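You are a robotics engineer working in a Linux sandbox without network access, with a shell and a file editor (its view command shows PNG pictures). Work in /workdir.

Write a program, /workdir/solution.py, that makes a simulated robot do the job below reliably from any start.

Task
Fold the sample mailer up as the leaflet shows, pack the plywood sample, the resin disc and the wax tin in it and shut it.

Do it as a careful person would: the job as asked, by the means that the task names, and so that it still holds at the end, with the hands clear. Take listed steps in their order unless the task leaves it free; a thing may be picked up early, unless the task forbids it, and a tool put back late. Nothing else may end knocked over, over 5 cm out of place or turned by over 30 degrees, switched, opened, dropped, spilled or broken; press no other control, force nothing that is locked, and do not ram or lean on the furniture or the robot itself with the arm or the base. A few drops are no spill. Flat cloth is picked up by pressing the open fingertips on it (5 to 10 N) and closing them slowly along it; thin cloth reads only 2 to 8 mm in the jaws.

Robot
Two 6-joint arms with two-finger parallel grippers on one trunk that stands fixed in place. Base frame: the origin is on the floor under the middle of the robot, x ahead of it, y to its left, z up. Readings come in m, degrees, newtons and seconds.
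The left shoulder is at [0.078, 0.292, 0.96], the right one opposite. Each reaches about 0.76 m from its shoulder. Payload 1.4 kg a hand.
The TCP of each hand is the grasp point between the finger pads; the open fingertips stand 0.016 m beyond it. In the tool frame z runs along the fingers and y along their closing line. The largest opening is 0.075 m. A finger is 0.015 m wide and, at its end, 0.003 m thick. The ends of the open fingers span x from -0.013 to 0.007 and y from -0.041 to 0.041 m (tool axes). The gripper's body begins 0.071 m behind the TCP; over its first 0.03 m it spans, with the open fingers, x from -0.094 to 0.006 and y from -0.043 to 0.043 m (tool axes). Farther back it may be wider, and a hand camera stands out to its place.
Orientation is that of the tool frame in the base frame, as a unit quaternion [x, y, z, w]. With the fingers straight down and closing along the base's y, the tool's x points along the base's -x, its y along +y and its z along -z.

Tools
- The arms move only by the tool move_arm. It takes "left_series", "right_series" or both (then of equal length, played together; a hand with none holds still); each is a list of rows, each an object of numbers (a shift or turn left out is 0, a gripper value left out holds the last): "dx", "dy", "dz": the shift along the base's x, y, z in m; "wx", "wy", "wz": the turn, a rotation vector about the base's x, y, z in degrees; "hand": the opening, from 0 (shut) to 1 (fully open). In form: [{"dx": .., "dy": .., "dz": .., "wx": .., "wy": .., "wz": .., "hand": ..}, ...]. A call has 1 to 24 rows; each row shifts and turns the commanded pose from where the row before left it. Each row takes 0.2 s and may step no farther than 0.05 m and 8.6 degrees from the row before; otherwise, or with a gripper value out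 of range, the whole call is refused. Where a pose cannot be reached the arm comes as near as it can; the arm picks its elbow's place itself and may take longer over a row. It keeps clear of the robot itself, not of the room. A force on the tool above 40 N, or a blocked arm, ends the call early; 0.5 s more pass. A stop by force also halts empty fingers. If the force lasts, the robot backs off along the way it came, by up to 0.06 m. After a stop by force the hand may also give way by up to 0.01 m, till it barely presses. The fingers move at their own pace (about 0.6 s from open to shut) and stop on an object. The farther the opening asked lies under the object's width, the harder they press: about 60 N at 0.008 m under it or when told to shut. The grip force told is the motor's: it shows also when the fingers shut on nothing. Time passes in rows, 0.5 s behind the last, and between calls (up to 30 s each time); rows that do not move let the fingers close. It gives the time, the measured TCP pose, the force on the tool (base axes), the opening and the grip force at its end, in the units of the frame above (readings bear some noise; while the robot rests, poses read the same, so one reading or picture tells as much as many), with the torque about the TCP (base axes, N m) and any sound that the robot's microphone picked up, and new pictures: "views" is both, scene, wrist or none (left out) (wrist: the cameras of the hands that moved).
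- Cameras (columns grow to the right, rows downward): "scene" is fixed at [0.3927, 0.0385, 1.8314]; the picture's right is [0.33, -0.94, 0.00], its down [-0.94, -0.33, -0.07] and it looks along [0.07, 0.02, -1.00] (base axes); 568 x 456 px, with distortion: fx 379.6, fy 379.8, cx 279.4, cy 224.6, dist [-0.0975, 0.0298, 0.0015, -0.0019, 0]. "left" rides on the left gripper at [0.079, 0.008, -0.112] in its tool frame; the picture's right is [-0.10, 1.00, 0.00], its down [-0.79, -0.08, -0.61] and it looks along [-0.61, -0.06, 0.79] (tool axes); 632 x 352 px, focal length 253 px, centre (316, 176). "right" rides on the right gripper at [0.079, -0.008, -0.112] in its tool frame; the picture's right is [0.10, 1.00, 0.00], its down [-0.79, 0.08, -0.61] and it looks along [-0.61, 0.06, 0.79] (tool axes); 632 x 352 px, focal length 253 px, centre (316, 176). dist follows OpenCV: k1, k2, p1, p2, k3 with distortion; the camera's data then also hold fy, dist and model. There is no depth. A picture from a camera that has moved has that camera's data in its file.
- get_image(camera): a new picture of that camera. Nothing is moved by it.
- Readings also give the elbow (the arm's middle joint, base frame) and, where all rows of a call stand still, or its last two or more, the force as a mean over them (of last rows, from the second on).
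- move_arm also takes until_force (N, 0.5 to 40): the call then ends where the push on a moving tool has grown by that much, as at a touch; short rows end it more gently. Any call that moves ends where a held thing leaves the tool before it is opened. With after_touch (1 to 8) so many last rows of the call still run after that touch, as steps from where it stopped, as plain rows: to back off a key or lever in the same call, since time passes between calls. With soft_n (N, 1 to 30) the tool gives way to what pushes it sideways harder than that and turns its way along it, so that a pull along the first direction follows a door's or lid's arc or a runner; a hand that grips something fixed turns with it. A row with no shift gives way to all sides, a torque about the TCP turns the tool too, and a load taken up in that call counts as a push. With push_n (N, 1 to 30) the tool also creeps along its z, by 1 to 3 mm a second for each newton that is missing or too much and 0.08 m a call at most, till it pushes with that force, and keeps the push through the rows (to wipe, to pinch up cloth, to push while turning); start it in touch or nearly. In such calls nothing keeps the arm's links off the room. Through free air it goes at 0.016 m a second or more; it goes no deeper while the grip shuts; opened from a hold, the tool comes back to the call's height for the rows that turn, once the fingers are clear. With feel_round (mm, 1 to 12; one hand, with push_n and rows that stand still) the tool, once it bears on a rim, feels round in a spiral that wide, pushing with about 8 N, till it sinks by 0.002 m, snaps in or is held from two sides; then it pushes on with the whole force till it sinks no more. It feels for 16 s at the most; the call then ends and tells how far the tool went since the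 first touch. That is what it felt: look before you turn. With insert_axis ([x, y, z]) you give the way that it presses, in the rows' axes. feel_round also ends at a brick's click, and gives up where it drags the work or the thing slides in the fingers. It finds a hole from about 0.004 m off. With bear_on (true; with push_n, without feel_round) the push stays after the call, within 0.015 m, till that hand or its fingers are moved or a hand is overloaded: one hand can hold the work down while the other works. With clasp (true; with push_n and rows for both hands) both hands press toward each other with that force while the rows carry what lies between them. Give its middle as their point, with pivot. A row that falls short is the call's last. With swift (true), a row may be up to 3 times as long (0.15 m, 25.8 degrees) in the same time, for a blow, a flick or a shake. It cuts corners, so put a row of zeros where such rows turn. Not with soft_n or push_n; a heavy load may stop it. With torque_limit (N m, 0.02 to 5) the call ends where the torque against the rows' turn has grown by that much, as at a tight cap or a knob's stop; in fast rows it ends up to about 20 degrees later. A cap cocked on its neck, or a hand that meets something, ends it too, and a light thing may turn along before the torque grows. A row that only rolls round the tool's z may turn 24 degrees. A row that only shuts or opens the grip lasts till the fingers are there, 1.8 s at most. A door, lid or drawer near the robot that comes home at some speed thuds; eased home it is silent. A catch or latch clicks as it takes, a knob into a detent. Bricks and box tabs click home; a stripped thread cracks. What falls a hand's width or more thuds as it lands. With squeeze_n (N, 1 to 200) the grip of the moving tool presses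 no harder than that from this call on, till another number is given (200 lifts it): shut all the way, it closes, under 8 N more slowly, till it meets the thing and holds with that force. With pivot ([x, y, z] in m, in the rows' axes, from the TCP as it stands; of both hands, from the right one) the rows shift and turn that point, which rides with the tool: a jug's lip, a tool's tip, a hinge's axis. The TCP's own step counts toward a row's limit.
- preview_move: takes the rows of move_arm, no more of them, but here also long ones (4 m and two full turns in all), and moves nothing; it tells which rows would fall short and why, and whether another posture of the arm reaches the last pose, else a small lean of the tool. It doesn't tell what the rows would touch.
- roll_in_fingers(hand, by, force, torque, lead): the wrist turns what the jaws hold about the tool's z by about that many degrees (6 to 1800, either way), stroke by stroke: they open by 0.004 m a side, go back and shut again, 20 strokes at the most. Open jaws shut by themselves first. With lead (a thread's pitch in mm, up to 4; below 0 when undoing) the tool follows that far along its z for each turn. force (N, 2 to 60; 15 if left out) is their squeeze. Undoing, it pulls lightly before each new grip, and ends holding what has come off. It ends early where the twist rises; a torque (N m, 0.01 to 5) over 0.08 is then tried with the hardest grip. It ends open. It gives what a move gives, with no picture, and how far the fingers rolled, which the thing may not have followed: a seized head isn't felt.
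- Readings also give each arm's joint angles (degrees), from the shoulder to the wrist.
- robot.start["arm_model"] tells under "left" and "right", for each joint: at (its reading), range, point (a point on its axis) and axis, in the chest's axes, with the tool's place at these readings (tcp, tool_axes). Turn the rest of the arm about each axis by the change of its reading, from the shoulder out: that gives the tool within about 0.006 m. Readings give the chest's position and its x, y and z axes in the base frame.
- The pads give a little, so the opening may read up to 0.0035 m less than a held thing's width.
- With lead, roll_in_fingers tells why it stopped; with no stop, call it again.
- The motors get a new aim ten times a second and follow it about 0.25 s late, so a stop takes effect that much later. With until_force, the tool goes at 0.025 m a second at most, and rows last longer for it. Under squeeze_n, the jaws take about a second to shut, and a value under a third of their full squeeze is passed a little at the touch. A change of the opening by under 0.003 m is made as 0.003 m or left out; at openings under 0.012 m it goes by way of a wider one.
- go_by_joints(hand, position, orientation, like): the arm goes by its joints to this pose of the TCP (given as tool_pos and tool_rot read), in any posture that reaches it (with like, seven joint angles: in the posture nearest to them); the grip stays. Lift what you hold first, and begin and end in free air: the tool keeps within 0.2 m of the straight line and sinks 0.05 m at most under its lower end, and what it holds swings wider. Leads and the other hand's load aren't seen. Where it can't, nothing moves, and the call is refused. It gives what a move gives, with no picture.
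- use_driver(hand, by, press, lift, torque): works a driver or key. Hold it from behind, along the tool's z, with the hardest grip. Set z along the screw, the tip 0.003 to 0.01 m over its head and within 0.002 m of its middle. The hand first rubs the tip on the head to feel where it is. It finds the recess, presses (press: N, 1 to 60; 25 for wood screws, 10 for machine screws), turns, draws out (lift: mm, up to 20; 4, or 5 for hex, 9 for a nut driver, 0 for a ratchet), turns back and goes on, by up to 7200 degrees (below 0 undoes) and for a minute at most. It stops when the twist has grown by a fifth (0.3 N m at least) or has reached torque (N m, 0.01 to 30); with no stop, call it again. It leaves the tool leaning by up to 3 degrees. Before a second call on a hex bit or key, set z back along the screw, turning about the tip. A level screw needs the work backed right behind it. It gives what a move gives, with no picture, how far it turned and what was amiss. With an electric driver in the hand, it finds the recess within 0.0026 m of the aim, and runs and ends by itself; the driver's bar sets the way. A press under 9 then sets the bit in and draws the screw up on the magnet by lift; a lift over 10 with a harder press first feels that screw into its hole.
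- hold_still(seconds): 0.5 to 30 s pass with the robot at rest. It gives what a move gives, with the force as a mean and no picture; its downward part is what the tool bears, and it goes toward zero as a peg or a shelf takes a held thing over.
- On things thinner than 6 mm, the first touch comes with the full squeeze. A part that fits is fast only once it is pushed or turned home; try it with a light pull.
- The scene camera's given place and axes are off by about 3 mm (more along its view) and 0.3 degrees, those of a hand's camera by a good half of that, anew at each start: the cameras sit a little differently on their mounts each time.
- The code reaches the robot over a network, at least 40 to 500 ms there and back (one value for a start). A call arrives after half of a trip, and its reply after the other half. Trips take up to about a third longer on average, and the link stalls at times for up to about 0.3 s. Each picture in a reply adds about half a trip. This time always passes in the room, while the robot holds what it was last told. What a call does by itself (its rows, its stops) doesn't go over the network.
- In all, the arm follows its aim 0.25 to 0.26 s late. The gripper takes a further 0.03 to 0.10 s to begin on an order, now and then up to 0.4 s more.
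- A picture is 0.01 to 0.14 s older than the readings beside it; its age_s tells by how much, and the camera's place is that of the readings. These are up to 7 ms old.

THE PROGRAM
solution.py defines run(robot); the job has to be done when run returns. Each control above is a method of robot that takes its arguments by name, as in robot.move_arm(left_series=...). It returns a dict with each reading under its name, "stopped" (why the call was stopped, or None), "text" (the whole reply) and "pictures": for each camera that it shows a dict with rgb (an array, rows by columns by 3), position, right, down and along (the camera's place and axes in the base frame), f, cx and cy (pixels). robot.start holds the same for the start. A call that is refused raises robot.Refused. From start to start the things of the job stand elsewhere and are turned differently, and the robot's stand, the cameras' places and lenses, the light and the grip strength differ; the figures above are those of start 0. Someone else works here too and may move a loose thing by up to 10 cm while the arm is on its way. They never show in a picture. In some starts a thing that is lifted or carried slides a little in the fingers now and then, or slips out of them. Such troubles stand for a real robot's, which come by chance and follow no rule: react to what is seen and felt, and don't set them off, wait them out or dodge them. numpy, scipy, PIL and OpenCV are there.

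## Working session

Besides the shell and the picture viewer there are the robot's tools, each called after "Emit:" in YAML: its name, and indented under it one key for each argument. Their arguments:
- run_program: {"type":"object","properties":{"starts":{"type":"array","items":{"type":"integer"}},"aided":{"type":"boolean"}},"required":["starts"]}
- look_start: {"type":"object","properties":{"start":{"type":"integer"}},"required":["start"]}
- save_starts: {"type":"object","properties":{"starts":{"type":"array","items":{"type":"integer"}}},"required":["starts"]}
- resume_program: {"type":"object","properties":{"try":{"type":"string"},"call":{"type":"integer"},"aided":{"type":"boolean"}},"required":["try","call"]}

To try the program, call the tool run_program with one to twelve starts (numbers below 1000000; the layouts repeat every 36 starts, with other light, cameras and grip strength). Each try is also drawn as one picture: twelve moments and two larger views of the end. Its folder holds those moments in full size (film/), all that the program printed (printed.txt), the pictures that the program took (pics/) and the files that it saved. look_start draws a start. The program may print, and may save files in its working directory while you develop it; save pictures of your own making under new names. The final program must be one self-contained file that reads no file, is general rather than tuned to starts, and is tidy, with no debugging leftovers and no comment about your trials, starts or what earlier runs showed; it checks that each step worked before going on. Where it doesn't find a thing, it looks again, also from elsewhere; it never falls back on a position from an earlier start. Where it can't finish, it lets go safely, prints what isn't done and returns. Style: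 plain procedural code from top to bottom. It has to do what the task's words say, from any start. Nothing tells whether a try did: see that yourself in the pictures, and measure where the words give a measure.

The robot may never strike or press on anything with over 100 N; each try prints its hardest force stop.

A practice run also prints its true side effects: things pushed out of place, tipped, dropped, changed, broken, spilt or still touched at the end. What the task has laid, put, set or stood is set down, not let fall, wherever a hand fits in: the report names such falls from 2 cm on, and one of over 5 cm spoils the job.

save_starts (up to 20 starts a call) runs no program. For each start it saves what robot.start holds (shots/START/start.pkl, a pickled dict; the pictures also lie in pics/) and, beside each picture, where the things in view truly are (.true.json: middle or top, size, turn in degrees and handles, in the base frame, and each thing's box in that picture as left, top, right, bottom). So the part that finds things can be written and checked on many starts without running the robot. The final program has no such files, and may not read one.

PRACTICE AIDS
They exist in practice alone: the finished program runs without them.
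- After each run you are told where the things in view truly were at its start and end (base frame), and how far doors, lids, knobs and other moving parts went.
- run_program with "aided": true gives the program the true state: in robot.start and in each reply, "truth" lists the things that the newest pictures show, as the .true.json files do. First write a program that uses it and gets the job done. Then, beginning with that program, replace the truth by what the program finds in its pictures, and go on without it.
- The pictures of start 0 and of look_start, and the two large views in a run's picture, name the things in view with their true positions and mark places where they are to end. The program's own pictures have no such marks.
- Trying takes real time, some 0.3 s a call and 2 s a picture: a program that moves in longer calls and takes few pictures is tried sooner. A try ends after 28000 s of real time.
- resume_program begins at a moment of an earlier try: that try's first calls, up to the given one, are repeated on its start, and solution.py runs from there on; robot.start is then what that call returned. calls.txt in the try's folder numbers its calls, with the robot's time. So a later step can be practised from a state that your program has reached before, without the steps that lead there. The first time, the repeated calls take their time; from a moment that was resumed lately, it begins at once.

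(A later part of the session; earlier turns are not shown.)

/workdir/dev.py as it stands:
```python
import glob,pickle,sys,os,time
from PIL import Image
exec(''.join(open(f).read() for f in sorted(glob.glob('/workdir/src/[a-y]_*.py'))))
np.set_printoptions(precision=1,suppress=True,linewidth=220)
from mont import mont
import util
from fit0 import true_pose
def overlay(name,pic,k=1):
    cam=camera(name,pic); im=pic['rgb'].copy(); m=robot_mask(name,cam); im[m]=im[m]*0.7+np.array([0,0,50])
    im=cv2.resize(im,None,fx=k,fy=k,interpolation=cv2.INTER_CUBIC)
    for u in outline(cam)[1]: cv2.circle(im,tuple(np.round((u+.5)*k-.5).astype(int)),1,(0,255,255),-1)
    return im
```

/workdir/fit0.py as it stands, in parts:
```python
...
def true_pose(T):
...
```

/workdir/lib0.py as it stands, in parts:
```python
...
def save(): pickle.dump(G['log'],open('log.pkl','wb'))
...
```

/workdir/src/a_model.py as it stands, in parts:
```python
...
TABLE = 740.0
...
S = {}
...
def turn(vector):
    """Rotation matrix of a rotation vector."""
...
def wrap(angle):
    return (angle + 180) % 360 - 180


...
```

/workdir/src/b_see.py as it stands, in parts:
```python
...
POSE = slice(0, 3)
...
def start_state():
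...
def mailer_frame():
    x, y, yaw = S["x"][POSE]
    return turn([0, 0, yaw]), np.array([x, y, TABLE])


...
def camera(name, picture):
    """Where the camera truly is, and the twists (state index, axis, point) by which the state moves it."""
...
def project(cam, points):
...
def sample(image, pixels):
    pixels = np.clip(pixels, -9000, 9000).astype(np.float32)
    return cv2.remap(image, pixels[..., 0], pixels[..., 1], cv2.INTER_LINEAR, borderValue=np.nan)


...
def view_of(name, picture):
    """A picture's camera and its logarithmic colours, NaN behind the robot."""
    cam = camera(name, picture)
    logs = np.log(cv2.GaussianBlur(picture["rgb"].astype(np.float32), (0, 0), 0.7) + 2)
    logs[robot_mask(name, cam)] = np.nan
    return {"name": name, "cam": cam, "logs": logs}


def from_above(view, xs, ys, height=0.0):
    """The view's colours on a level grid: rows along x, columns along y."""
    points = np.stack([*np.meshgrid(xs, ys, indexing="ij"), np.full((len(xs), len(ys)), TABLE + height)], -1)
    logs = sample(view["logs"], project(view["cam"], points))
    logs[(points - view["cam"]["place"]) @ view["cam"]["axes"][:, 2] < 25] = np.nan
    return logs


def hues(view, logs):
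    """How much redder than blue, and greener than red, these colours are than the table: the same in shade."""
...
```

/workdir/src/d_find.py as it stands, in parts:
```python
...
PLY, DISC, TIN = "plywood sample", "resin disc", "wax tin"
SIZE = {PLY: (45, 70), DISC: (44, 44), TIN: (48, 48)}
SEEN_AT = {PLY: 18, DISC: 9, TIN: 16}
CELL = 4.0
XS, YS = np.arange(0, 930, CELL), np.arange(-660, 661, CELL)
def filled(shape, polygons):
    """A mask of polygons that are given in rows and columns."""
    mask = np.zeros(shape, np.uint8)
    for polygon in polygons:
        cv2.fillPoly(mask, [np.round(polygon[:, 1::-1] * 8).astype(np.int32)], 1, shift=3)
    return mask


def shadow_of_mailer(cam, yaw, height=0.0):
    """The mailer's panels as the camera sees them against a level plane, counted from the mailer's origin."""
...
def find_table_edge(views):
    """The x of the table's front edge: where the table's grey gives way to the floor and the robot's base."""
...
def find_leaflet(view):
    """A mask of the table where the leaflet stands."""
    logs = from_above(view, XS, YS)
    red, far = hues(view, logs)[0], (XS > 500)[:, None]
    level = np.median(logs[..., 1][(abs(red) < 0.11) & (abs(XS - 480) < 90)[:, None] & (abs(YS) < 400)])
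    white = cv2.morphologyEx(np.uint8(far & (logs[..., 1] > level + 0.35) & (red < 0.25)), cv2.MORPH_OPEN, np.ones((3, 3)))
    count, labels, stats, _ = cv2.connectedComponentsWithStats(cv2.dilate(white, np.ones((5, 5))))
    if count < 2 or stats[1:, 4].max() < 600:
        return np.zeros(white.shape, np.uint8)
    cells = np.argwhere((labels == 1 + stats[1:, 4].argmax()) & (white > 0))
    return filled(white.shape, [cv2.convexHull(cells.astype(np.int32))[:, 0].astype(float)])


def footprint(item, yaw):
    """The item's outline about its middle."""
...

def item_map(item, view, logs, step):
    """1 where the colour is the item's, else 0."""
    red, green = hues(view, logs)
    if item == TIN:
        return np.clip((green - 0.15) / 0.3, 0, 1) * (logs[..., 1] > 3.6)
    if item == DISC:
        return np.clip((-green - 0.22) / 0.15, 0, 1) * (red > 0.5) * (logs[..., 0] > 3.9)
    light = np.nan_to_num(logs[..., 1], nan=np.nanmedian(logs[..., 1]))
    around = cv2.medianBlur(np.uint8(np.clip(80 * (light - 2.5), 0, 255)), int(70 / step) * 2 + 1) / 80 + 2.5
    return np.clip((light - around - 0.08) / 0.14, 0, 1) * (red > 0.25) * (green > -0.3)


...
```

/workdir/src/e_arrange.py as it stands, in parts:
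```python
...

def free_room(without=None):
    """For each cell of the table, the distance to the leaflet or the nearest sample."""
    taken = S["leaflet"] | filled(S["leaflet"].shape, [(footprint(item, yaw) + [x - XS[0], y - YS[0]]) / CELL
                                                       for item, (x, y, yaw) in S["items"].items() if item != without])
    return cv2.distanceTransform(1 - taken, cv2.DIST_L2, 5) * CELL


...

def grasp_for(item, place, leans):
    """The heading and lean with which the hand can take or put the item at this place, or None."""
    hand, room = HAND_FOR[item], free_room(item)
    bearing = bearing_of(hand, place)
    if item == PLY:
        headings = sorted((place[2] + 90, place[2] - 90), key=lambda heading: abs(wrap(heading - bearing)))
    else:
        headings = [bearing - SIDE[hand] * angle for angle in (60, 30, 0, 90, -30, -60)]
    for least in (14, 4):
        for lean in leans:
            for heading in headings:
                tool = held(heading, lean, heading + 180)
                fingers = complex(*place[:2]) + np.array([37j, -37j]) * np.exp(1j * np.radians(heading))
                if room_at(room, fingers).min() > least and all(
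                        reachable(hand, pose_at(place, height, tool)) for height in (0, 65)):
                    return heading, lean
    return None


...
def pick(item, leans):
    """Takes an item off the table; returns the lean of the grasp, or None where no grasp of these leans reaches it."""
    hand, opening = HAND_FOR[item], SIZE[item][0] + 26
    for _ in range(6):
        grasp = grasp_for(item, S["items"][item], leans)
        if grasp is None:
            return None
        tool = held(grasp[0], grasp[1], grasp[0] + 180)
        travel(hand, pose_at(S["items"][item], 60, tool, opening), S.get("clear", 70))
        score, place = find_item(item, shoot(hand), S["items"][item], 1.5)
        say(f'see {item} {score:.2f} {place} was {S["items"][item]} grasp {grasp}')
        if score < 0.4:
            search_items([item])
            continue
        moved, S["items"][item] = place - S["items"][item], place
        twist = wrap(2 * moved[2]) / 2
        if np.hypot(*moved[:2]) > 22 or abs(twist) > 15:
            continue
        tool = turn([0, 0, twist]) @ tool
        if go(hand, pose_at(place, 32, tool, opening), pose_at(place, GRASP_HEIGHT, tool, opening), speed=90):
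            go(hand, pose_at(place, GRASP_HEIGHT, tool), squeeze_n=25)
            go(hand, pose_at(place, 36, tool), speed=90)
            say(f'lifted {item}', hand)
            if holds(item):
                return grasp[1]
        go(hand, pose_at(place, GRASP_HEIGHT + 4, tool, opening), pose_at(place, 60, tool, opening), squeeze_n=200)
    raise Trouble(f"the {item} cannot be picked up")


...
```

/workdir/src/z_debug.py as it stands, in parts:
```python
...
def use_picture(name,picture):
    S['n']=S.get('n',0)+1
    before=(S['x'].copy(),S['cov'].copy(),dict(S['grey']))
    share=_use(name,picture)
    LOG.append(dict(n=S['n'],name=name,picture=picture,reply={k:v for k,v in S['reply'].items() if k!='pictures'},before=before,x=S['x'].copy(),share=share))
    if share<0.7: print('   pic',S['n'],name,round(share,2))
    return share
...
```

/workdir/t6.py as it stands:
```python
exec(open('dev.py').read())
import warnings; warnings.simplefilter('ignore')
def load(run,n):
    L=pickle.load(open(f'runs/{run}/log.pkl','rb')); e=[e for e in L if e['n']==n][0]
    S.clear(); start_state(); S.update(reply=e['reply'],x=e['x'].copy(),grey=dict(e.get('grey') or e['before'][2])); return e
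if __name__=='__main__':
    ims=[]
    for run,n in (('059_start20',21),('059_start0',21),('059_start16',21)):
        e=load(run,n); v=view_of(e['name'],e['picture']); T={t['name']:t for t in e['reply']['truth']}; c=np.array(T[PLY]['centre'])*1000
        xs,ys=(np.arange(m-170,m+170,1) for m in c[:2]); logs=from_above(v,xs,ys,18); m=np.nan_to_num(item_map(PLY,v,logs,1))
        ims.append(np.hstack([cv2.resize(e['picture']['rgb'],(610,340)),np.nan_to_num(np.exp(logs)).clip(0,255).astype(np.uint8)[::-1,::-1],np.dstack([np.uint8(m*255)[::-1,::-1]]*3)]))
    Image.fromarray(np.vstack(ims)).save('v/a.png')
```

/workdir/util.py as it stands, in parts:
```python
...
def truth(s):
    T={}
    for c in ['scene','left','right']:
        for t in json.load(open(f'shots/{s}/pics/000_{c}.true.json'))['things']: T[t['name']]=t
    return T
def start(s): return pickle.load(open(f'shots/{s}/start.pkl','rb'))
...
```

View /workdir/v/a.png

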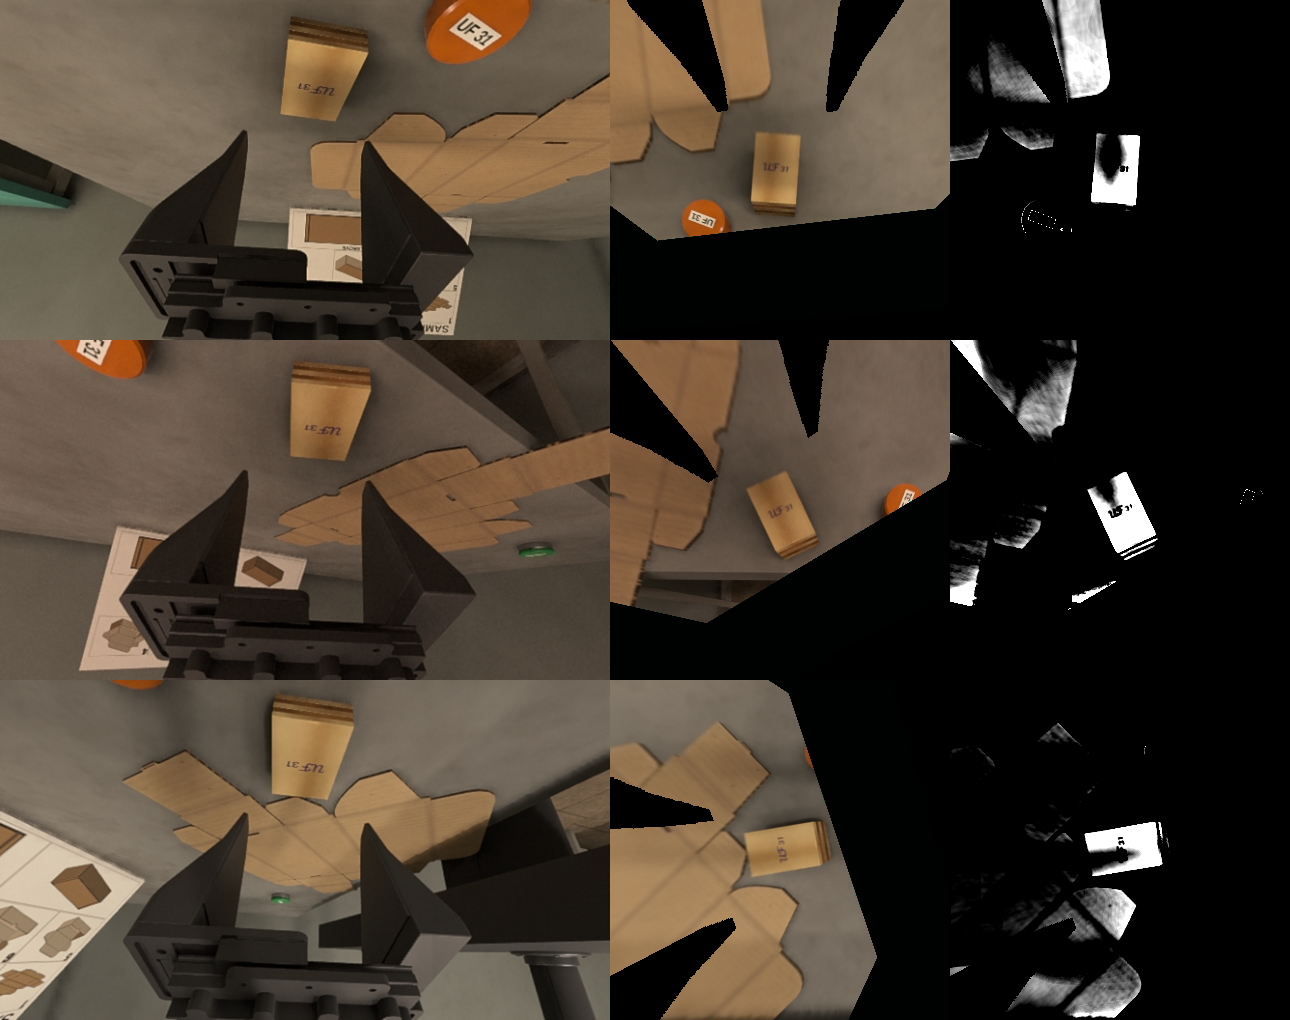

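```bash
cd /workdir && cat > t7.py <<'E'
exec(open('t6.py').read().split("if __name__")[0])
ims=[]
def stats(v,c,yaw,T):
    out=''
    g=np.stack(np.meshgrid(np.arange(-18,19,2),np.arange(-30,31,2)),-1).reshape(1,-1,2)@turn([0,0,yaw])[:2,:2].T+c[:2]
    P=np.dstack([g,np.full(g.shape[:2],758.)]); l=sample(v['logs'],project(v['cam'],P)); r,gr=hues(v,l)
    f=lambda a:np.round(np.nanpercentile(a,[10,50,90])*100).astype(int)
    if np.isfinite(r).mean()<.5: return None
    out+=f'ply r{f(r)} y{f(r+gr)} g{f(gr)} L{f(l[...,1])}'
    R,o=mailer_frame(); g=np.stack(np.meshgrid(np.arange(-80,81,4),np.arange(-90,220,4),[2.]),-1).reshape(1,-1,3)@R.T+o
    l=sample(v['logs'],project(v['cam'],g)); r,gr=hues(v,l)
    if np.isfinite(r).mean()>.1: out+=f' card r{f(r)} y{f(r+gr)} g{f(gr)} L{f(l[...,1])}'
    return out
for run in ('059_start20','059_start0','059_start16','059_start35'):
    for e in pickle.load(open(f'runs/{run}/log.pkl','rb')):
        if e.get('shot') and e['n']<24 and e['n']>14:
            load(run,e['n']); v=view_of(e['name'],e['picture']); T={t['name']:t for t in e['reply']['truth']}
            if PLY in T: 
                s=stats(v,np.array(T[PLY]['centre'])*1000,T[PLY]['yaw'],T)
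                if s: print(run,e['n'],e['name'],s)
for s in range(1,36,3):
    st=util.start(s); T=util.truth(s); S.clear(); start_state(); S.update(reply=st); c,yaw=true_pose(T); S['x'][POSE]=[*c*1000,yaw]
    print(s,stats(view_of('scene',st['pictures']['scene']),np.array(T[PLY]['centre'])*1000,T[PLY]['yaw'],T))
ims=[load('059_start16',n)['picture']['rgb'] for n in (33,47)]
Image.fromarray(np.hstack(ims)).save('v/a.png')
E
python3 t7.py
```

```text
059_start20 15 right ply r[42 48 62] y[28 33 42] g[-21 -16 -13] L[479 496 507] card r[39 40 42] y[23 24 25] g[-17 -16 -15] L[471 477 480]
059_start20 17 scene ply r[34 44 53] y[22 29 35] g[-19 -15 -11] L[472 485 498] card r[42 43 44] y[25 26 27] g[-18 -17 -17] L[455 460 464]
059_start20 19 right ply r[42 49 63] y[28 33 42] g[-21 -16 -13] L[471 487 499] card r[40 41 42] y[24 25 26] g[-17 -16 -16] L[462 468 471]
059_start20 21 right ply r[42 51 64] y[26 34 42] g[-23 -18 -13] L[444 473 493] card r[38 40 41] y[22 24 25] g[-17 -16 -15] L[473 479 483]
059_start0 15 right ply r[17 49 63] y[11 33 43] g[-21 -15  -7] L[447 481 494]
059_start0 17 scene ply r[34 40 48] y[22 27 31] g[-17 -14 -11] L[488 499 509] card r[41 42 44] y[24 25 26] g[-17 -17 -16] L[466 472 476]
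059_start0 19 right ply r[18 49 62] y[11 33 42] g[-21 -16  -7] L[445 478 492]
059_start0 21 right ply r[45 53 68] y[31 36 45] g[-24 -18 -13] L[440 465 483] card r[39 41 43] y[23 24 26] g[-18 -17 -16] L[446 456 460]
059_start16 15 right ply r[33 46 60] y[23 31 40] g[-20 -15 -10] L[490 504 516]
059_start16 17 scene ply r[35 46 57] y[25 30 38] g[-19 -15 -10] L[487 499 509] card r[38 40 43] y[24 25 27] g[-16 -15 -14] L[468 479 486]
059_start16 19 right ply r[34 46 60] y[23 31 40] g[-20 -15 -11] L[493 508 519]
059_start16 21 right ply r[42 50 63] y[29 34 42] g[-21 -16 -13] L[470 491 500] card r[37 39 41] y[22 24 26] g[-17 -15 -14] L[465 486 492]
059_start35 15 right ply r[ 0 29 51] y[ 0 21 35] g[-17  -6   0] L[487 513 534]
059_start35 17 scene ply r[42 49 60] y[28 33 41] g[-20 -16 -13] L[491 506 516] card r[39 41 43] y[24 26 26] g[-16 -16 -15] L[479 484 488]
059_start35 19 right ply r[ 0 25 50] y[ 0 21 34] g[-16  -4   0] L[491 517 537]
1 None
4 ply r[33 46 61] y[21 31 40] g[-21 -15 -11] L[462 499 517] card r[39 41 42] y[23 24 25] g[-17 -16 -16] L[477 485 489]
7 ply r[36 44 55] y[24 30 37] g[-19 -15 -12] L[488 501 510] card r[40 42 44] y[24 25 27] g[-18 -17 -15] L[452 466 477]
10 ply r[31 40 48] y[21 26 31] g[-17 -14 -10] L[492 501 511] card r[40 42 43] y[24 25 27] g[-17 -16 -15] L[469 474 477]
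13 ply r[29 42 52] y[19 27 34] g[-18 -14  -9] L[505 515 527] card r[41 42 43] y[24 25 26] g[-18 -17 -17] L[464 472 477]
16 ply r[30 40 54] y[17 27 35] g[-19 -15 -11] L[394 495 511] card r[38 41 43] y[23 25 27] g[-17 -16 -14] L[460 474 484]
19 ply r[34 42 51] y[22 27 33] g[-18 -14 -11] L[496 508 518] card r[40 42 43] y[24 25 26] g[-17 -16 -16] L[476 483 488]
22 ply r[38 45 55] y[25 30 37] g[-19 -15 -12] L[494 507 519] card r[40 42 43] y[24 25 26] g[-17 -17 -16] L[475 483 486]
25 None
28 ply r[30 40 51] y[19 26 34] g[-18 -14 -10] L[484 504 515] card r[41 43 44] y[24 26 27] g[-18 -17 -16] L[463 469 475]
31 None
34 None
```

View /workdir/v/a.png

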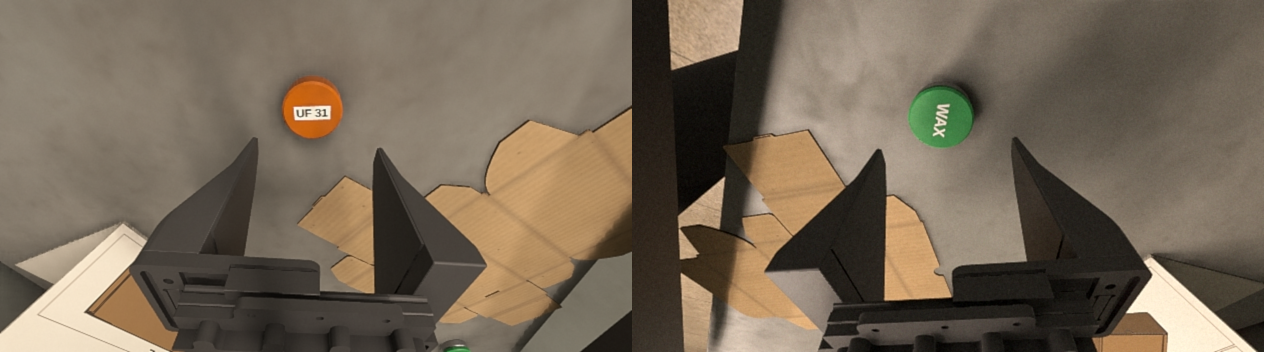

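```bash
cd /workdir && python3 - <<'E'
s=open('src/d_find.py').read()
s=s.replace("SEEN_AT = {PLY: 18, DISC: 9, TIN: 16}","HEIGHT = {PLY: 18, DISC: 16, TIN: 18}")
s=s.replace("(logs[..., 1] > level + 0.35) & (red < 0.25)), cv2.MORPH_OPEN, np.ones((3, 3)))","(logs[..., 1] > level + 0.3) & (red < 0.25)), cv2.MORPH_OPEN,\n                             np.ones((3, 3)))")
i=s.index('def item_map')
s=s[:i]+'''def item_map(item, view, xs, ys, height):
    """On a level grid, 1 where the colour is the item's, else 0, and NaN behind the robot."""
    logs = from_above(view, xs, ys, height)
    red, green = hues(view, logs)
    if item == TIN:
        return np.clip((green - 0.15) / 0.3, 0, 1) * (logs[..., 1] > 3.3)
    if item == DISC:
        return np.clip((-green - 0.26) / 0.15, 0, 1) * (red > 0.5) * (logs[..., 0] > 3.6)
    corner, step = mailer_frame()[1] - [xs[0], ys[0], 0], xs[1] - xs[0]
    card = filled(red.shape, [(polygon + corner) / step
                              for polygon in shadow_of_mailer(view["cam"], S["x"][POSE][2], height)])
    card = cv2.dilate(card, np.ones((int(4 / step) * 2 + 1,) * 2)) > 0
    wood = np.where(card, (red + green - 0.255) / 0.05, (red - 0.12) / 0.15)
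    return np.clip(wood, 0, 1) * (green > -0.36) * (red > 0.12) * (logs[..., 0] > 3.4)


def fit_item(item, view, near, reach, step, level, hidden):
    """The best match of an item's outline within reach of a place: its score, up to 1, and its x, y and yaw."""
    half, middle = int(66 / step), level + HEIGHT[item] / 2
    xs, ys = (np.arange(centre - reach - 66, centre + reach + 66.5, step) for centre in near[:2])
    evidence = np.nan_to_num(item_map(item, view, xs, ys, middle), nan=hidden).astype(np.float32)
    eye, best = view["cam"]["place"] - [*near[:2], TABLE], (-1.0,)
    usable = (room_at(free_room(SIZE), xs[:, None] + 1j * ys) > 15) & (xs > S["edge"])[:, None]
    for yaw in [0] if item != PLY else np.arange(-90, 90, 6) if hidden == 0 else near[2] + np.arange(-8, 9):
        rims = [eye[:2] + (footprint(item, yaw) - eye[:2]) * (eye[2] - middle) / max(eye[2] - z, 20)
                for z in (level, level + HEIGHT[item])]
        hull = cv2.convexHull(np.float32(np.vstack(rims)))[:, 0]
        inside = filled((2 * half + 1,) * 2, [hull * (1 - step / 50) / step + half])
        ring = cv2.dilate(inside, cv2.getStructuringElement(cv2.MORPH_ELLIPSE, (int(9 / step) * 2 + 1,) * 2)) - inside
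        score = cv2.matchTemplate(evidence, np.float32(inside / inside.sum() - ring / ring.sum()), cv2.TM_CCORR)
        score *= usable[half:-half, half:-half]
        i, j = np.unravel_index(score.argmax(), score.shape)
        best = max(best, (score[i, j], xs[i + half], ys[j + half], yaw))
    return best[0], np.array(best[1:], float)


def find_item(item, view, near=(440, 0), reach=560, level=0.0):
    """Where an item lies in this view: how well it fits, up to 1, and its x, y and yaw."""
    score, place = fit_item(item, view, near, reach, 3.0, level, 0.0)
    return score, fit_item(item, view, place, 12, 1.0, level, 0.5)[1]
'''
s=s.replace('def item_map','''def free_room(without=()):
    """For each cell of the table, the distance to the leaflet or the nearest sample."""
    taken = S["leaflet"] | filled(S["leaflet"].shape, [(footprint(item, yaw) + [x - XS[0], y - YS[0]]) / CELL
                                                       for item, (x, y, yaw) in S["items"].items()
                                                       if item not in without])
    return np.minimum(cv2.distanceTransform(1 - taken, cv2.DIST_L2, 5), 500) * CELL


def room_at(room, places):
    """The free room at places that are given as complex numbers."""
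    return room[np.clip(np.round((places.real - XS[0]) / CELL).astype(int), 0, len(XS) - 1),
                np.clip(np.round((places.imag - YS[0]) / CELL).astype(int), 0, len(YS) - 1)]


def item_map''',1)
open('src/d_find.py','w').write(s)
s=open('src/e_arrange.py').read()
i=s.index('def free_room'); j=s.index('def grasp_for')
s=s[:i]+s[j:]
s=s.replace('free_room(item)','free_room([item])').replace('S["items"][item], 1.5)','S["items"][item], 130)')
open('src/e_arrange.py','w').write(s)
E
cat > t7.py <<'E'
exec(open('t6.py').read().split("if __name__")[0])
def test(v,T,near=False):
    txt=''
    for n in SIZE:
        if n not in T: continue
        c=np.array(T[n]['centre'])*1000; t0=time.process_time()
        q,p=find_item(n,v,c+[20,-20,0],130) if near else find_item(n,v)
        txt+=f" | {n[:3]} {q:.2f} {p[:2]-c[:2]}"+(f" {wrap(2*(p[2]-T[n]['yaw']))/2:.0f}" if n==PLY else '')+f' {time.process_time()-t0:.1f}s'
    return txt
for run,edge in (('059_start20',210),('059_start0',308),('059_start16',180),('059_start35',358)):
    L=None
    for e in pickle.load(open(f'runs/{run}/log.pkl','rb')):
        if e.get('shot') and e['n']<50 and e['n']>16:
            load(run,e['n']); v=view_of(e['name'],e['picture']); T={t['name']:t for t in e['reply']['truth']}
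            if L is None: L=find_leaflet(v)
            S.update(leaflet=L,edge=edge,items={})
            print(run,e['n'],e['name'],test(v,T,e['n']>19))
for s in range(0,36):
    st=util.start(s); T=util.truth(s); S.clear(); start_state(); S.update(reply=st); c,yaw=true_pose(T); S['x'][POSE]=[*c*1000,yaw]
    pic=st['pictures']['scene']; use_picture('scene',pic); v=view_of('scene',pic); S.update(leaflet=find_leaflet(v),edge=find_table_edge([v]),items={})
    print(s,S['edge'],test(v,T))
E
python3 t7.py
```

```text
059_start20 17 scene  | ply 0.72 [2. 3.] -2 0.1s | res 0.65 [2. 2.] 0.0s | wax 0.00 [-448. -961.] 0.0s
059_start20 18 left  | ply 0.16 [-92. 575.] -54 0.1s | res 0.00 [-385. -478.] 0.0s | wax 0.56 [ 5. -1.] 0.0s
059_start20 19 right  | ply 0.86 [6. 1.] 0 0.1s | res 0.01 [4. 6.] 0.0s | wax 0.00 [-448. -961.] 0.0s
059_start20 21 right  | ply 0.87 [2. 4.] -1 0.0s | res 0.56 [1. 3.] 0.0s | wax 0.00 [-122. -162.] 0.0s
059_start20 23 right  | ply 0.03 [120.  32.] 8 0.0s | res 0.00 [-122. -162.] 0.0s | wax 0.00 [-105. -162.] 0.0s
059_start20 25 right  | ply 0.15 [-65.  99.] -45 0.0s | res 0.76 [2. 3.] 0.0s | wax 0.61 [-5. 42.] 0.0s
059_start20 27 scene  | ply 0.77 [2. 3.] 4 0.0s | res 0.65 [2. 2.] 0.0s | wax 0.00 [-104. -161.] 0.0s
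059_start20 28 left  | ply 0.00 [-122. -162.] 6 0.0s | res 0.00 [-122. -162.] 0.0s | wax 0.79 [ 5. -1.] 0.0s
059_start20 29 right  | ply 0.78 [5. 1.] -2 0.0s | res 0.03 [19. -6.] 0.0s | wax 0.00 [-122. -162.] 0.0s
059_start20 31 right  | ply 0.88 [2. 4.] -2 0.0s | res 0.58 [1. 3.] 0.0s | wax 0.00 [-122. -162.] 0.0s
059_start20 33 right  | ply 0.06 [151.  96.] 12 0.0s | res 0.00 [118.  60.] 0.0s | wax 0.00 [-105. -162.] 0.0s
059_start20 35 right  | ply 0.16 [-57.  89.] -45 0.0s | res 0.73 [2. 4.] 0.0s | wax 0.61 [-7. 44.] 0.0s
059_start20 37 scene  | ply 0.76 [3. 3.] 4 0.0s | res 0.65 [2. 2.] 0.0s | wax 0.00 [-104. -161.] 0.0s
059_start20 38 left  | ply 0.00 [-122. -162.] 6 0.0s | res 0.00 [-122. -162.] 0.0s | wax 0.79 [ 5. -1.] 0.0s
059_start20 39 right  | ply 0.79 [5. 1.] 0 0.0s | res 0.03 [13.  6.] 0.0s | wax 0.00 [-122. -162.] 0.0s
059_start0 17 scene  | ply 0.70 [ 2. -1.] 3 0.1s | res 0.61 [ 1. -1.] 0.0s | wax 0.79 [ 3. -2.] 0.0s
059_start0 18 left  | ply 0.14 [-49. 156.] -21 0.1s | res 0.00 [-510. -367.] 0.0s | wax 0.56 [ 3. -3.] 0.0s
059_start0 19 right  | ply 0.92 [ 3. -9.] -1 0.1s | res 0.58 [ 2. -8.] 0.0s | wax 0.00 [-558. -990.] 0.0s
059_start0 21 right  | ply 0.84 [-1. -1.] 0 0.0s | res 0.26 [-6.  4.] 0.0s | wax 0.56 [ 9. 12.] 0.0s
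059_start0 35 right  | ply 0.00 [ 39. 105.] -9 0.0s | res 0.75 [ 1. -3.] 0.0s | wax 0.00 [-117. -162.] 0.0s
059_start16 17 scene  | ply 0.73 [-1.  0.] -4 0.1s | res 0.69 [-2.  0.] 0.0s | wax 0.00 [ 271. -631.] 0.0s
059_start16 18 left  | ply 0.14 [-177.  380.] -36 0.1s | res 0.00 [-613. -380.] 0.0s | wax 0.55 [3. 7.] 0.0s
059_start16 19 right  | ply 0.85 [-2. -6.] 0 0.1s | res 0.19 [-13.  -9.] 0.0s | wax 0.00 [-434. -898.] 0.0s
059_start16 21 right  | ply 0.82 [ 0. -2.] 1 0.0s | res 0.06 [-89. -12.] 0.0s | wax 0.56 [-4. 15.] 0.0s
059_start16 33 right  | ply 0.00 [-122. -162.] -9 0.0s | res 0.71 [-1. -5.] 0.0s | wax 0.00 [-107. -144.] 0.0s
059_start16 47 left  | ply 0.00 [-31. 120.] -13 0.0s | res 0.00 [-122. -162.] 0.0s | wax 0.75 [-3.  4.] 0.0s
059_start35 17 scene  | ply 0.66 [190. 208.] -73 0.1s | res 0.70 [ 6. -1.] 0.0s | wax 0.83 [ 4. -2.] 0.0s
059_start35 18 left  | ply 0.58 [183. 282.] 69 0.1s | res 0.00 [353. 279.] 0.0s | wax 0.59 [7. 1.] 0.0s
059_start35 19 right  | ply 0.75 [-18. -24.] -65 0.1s | res 0.04 [ 91. -22.] 0.0s | wax 0.00 [ -664. -1032.] 0.0s
0 202.0  | ply 0.50 [-95. 532.] -25 0.2s | res 0.52 [-3.  0.] 0.0s | wax 0.81 [-2.  0.] 0.0s
1 262.0  | ply 0.13 [153. -26.] -27 0.2s | res 0.16 [2. 0.] 0.0s | wax 0.00 [-627. -932.] 0.0s
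2 250.0  | ply 0.72 [-10.   6.] 1 0.2s | res 0.70 [-12.   8.] 0.0s | wax 0.67 [-6.  0.] 0.0s
3 184.0  | ply 0.63 [  6. -17.] -50 0.2s | res 0.69 [-1. -2.] 0.0s | wax 0.35 [-1.  0.] 0.0s
4 212.0  | ply 0.77 [5. 2.] 1 0.2s | res 0.69 [4. 1.] 0.0s | wax 0.00 [-52.   4.] 0.0s
5 304.0  | ply 0.77 [-7. -2.] -1 0.2s | res 0.12 [-5. -2.] 0.0s | wax 0.74 [-3. -2.] 0.0s
6 260.0  | ply 0.74 [1. 0.] 2 0.2s | res 0.64 [1. 0.] 0.0s | wax 0.08 [11.  4.] 0.0s
7 208.0  | ply 0.84 [-4. -2.] -1 0.2s | res 0.72 [-5. -2.] 0.0s | wax 0.06 [ -5. -13.] 0.0s
8 304.0  | ply 0.71 [446. 430.] 22 0.2s | res 0.22 [-3.  3.] 0.0s | wax 0.80 [0. 3.] 0.0s
9 310.0  | ply 0.71 [-2.  1.] 3 0.2s | res 0.00 [ 449. -309.] 0.0s | wax 0.00 [ -564. -1017.] 0.0s
10 254.0  | ply 0.73 [-3.  3.] 0 0.2s | res 0.62 [-4.  2.] 0.0s | wax 0.78 [-2.  1.] 0.0s
11 178.0  | ply 0.32 [-192.  324.] 80 0.2s | res 0.69 [-2. -1.] 0.0s | wax 0.00 [-489. -915.] 0.0s
12 210.0  | ply 0.56 [0. 1.] -3 0.2s | res 0.05 [-56. -53.] 0.0s | wax 0.81 [ 2. -1.] 0.0s
13 258.0  | ply 0.75 [0. 4.] -3 0.2s | res 0.67 [-1.  2.] 0.0s | wax 0.00 [-596. -867.] 0.0s
14 266.0  | ply 0.49 [ 9. -9.] -75 0.2s | res 0.00 [-479. -444.] 0.0s | wax 0.10 [-7. -2.] 0.0s
15 208.0  | ply 0.72 [-4. -3.] -1 0.2s | res 0.38 [-3. -4.] 0.0s | wax 0.83 [-1. -2.] 0.0s
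16 132.0  | ply 0.65 [-7. 20.] 82 0.2s | res 0.17 [-1.  7.] 0.0s | wax 0.00 [-434. -898.] 0.0s
17 302.0  | ply 0.61 [-7.  3.] 4 0.2s | res 0.68 [-7.  1.] 0.0s | wax 0.83 [-5.  1.] 0.0s
18 212.0  | ply 0.69 [611. 453.] -69 0.2s | res 0.70 [ 0. -1.] 0.0s | wax 0.35 [ 3. -3.] 0.0s
19 254.0  | ply 0.77 [-3.  1.] 0 0.2s | res 0.63 [-4.  0.] 0.0s | wax 0.80 [-3.  2.] 0.0s
20 204.0  | ply 0.45 [ 299. -391.] 17 0.2s | res 0.14 [-11.  -4.] 0.0s | wax 0.81 [-7.  1.] 0.0s
21 208.0  | ply 0.70 [-2.  3.] 3 0.2s | res 0.70 [-2.  3.] 0.0s | wax 0.00 [ -404. -1028.] 0.0s
22 252.0  | ply 0.69 [-5. -2.] -3 0.2s | res 0.69 [-6. -3.] 0.0s | wax 0.00 [-525. -965.] 0.0s
23 208.0  | ply 0.70 [-10.  -4.] -6 0.2s | res 0.57 [-8. -1.] 0.0s | wax 0.29 [-4.  1.] 0.0s
24 260.0  | ply 0.79 [0. 3.] -1 0.2s | res 0.68 [0. 3.] 0.0s | wax 0.00 [-549. -999.] 0.0s
25 258.0  | ply 0.44 [467. 435.] -48 0.2s | res 0.20 [-2.  1.] 0.0s | wax 0.00 [-502. -929.] 0.0s
26 210.0  | ply 0.67 [677. 657.] -25 0.2s | res 0.67 [ 0. -2.] 0.0s | wax 0.04 [-24.   2.] 0.0s
27 190.0  | ply 0.07 [ 35. 385.] 19 0.2s | res 0.00 [-410. -180.] 0.0s | wax 0.80 [ 5. -2.] 0.0s
28 214.0  | ply 0.74 [3. 5.] -1 0.2s | res 0.46 [4. 3.] 0.0s | wax 0.00 [-451. -987.] 0.0s
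29 212.0  | ply 0.64 [ 4. -4.] 4 0.2s | res 0.00 [-690. -299.] 0.0s | wax 0.00 [-458. -870.] 0.0s
30 206.0  | ply 0.80 [-3. -3.] 1 0.2s | res 0.26 [-3. -3.] 0.0s | wax 0.84 [-4. -2.] 0.0s
31 256.0  | ply 0.11 [-272.  571.] -16 0.2s | res 0.00 [76. 56.] 0.0s | wax 0.68 [-3. -1.] 0.0s
32 262.0  | ply 0.69 [4. 2.] 1 0.2s | res 0.66 [4. 0.] 0.0s | wax 0.80 [5. 2.] 0.0s
33 208.0  | ply 0.74 [-3.  0.] -1 0.2s | res 0.00 [-544. -433.] 0.0s | wax 0.07 [-14. -12.] 0.0s
34 212.0  | ply 0.24 [-137.  483.] -83 0.2s | res 0.30 [ 2. -1.] 0.0s | wax 0.00 [-542. -999.] 0.0s
35 354.0  | ply 0.65 [185. 204.] -71 0.2s | res 0.67 [-3. -5.] 0.0s | wax 0.03 [  1. -10.] 0.0s
```

```bash
cd /workdir && python3 - <<'E'
s=open('src/d_find.py').read()
s=s.replace('''    usable = (room_at(free_room(SIZE), xs[:, None] + 1j * ys) > 15) & (xs > S["edge"])[:, None]
''','''    places = xs[:, None] + 1j * ys
    usable = ((room_at(free_room(SIZE), places) > 15) & (places.real > S["edge"])
              & (abs(places - 60 - 300j * np.sign(ys)) < 730))
''')
open('src/d_find.py','w').write(s)
E
cat > t8.py <<'E'
exec(open('t6.py').read().split("if __name__")[0])
ims=[]
for run,edge in (('059_start20',210),('059_start0',308),('059_start16',180),('059_start35',358)):
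    e=load(run,17); v=view_of('scene',e['picture']); L=find_leaflet(v); S.update(leaflet=L,edge=edge,items={})
    im=np.nan_to_num(np.exp(from_above(v,XS,YS))).clip(0,255).astype(np.uint8); im[L>0,2]//=2; im[int(edge/CELL)]=255,0,0
    ims.append(cv2.resize(im[::-1,::-1],None,fx=2,fy=2)); print(find_item(PLY,v))
Image.fromarray(np.vstack([np.hstack(ims[:2]),np.hstack(ims[2:])])).save('v/a.png')
E
python3 t8.py
```

```text
(np.float32(0.71751916), array([ 305., -166.,   84.]))
(np.float32(0.7047839), array([368., -75., -61.]))
(np.float32(0.72966564), array([ 380., -150.,    6.]))
(np.float32(0.6138598), array([ 708., -189.,   -8.]))
```

View /workdir/v/a.png

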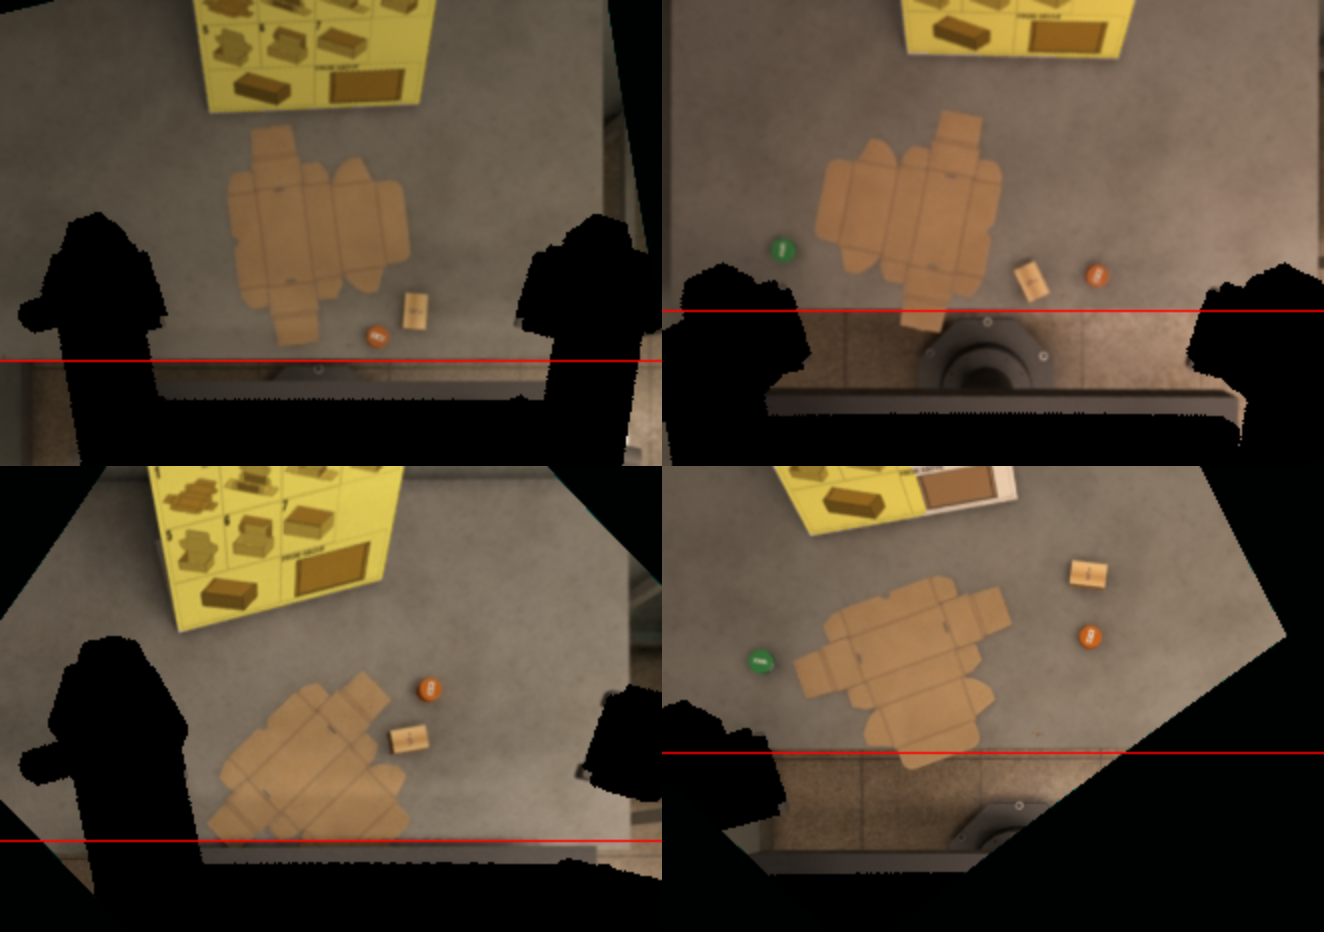

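```bash
cd /workdir && cat > t8.py <<'E'
exec(open('t6.py').read().split("if __name__")[0])
ims=[]
for run,n in (('059_start20',17),('059_start0',17),('059_start16',17),('059_start35',17)):
    e=load(run,n); pic=e['picture']; cam=camera('scene',pic); im=cv2.resize(pic['rgb'],None,fx=1.2,fy=1.2); print(cam['place'],e['reply']['chest position'])
    for z,col in ((920,(255,0,0)),(860,(0,255,0))):
        P=np.array([[125,y,z] for y in range(-400,401,20)]+[[x,s*400,z] for s in(1,-1) for x in range(-130,126,20)],float)
        for u in project(cam,P): cv2.circle(im,tuple(np.round(u*1.2).astype(int)),1,col,-1)
    ims.append(cv2.resize(im,(680,547)))
Image.fromarray(np.vstack([np.hstack(ims[:2]),np.hstack(ims[2:])])).save('v/a.png')
E
python3 t8.py; grep -n "def chest_gap" -A8 chk.py
```

```text
[ 138.3   80.2 2132.6] [-0.0002, -0.0, 0.9599]
[ 394.4   38.3 1821.8] [-0.0001, -0.0002, 0.9599]
[ 120.   255.8 1684. ] [-0.0001, 0.0001, 0.96]
[ 292.9 -120.5 1847.6] [-0.0, 0.0001, 0.9597]
29:def chest_gap(hand,pose):
30-    A=arm_spheres(hand,pose); best=[]
31-    for k,a in A.items():
32-        if k in('upper',): continue
33-        d=np.maximum(0,np.maximum(np.array([-130,-400,860])-a[:,:3],a[:,:3]-[125,400,920])); best.append(((np.linalg.norm(d,axis=1)-a[:,3]).min(),k))
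34-    return min(best)
35-def table_gap(hand,pose):
36-    return min(((a[:,2]-a[:,3]).min()-TABLE,k) for k,a in arm_spheres(hand,pose).items() if k!='finger')
37-def panel_gaps(hand,pose,angles,limit=10):
```

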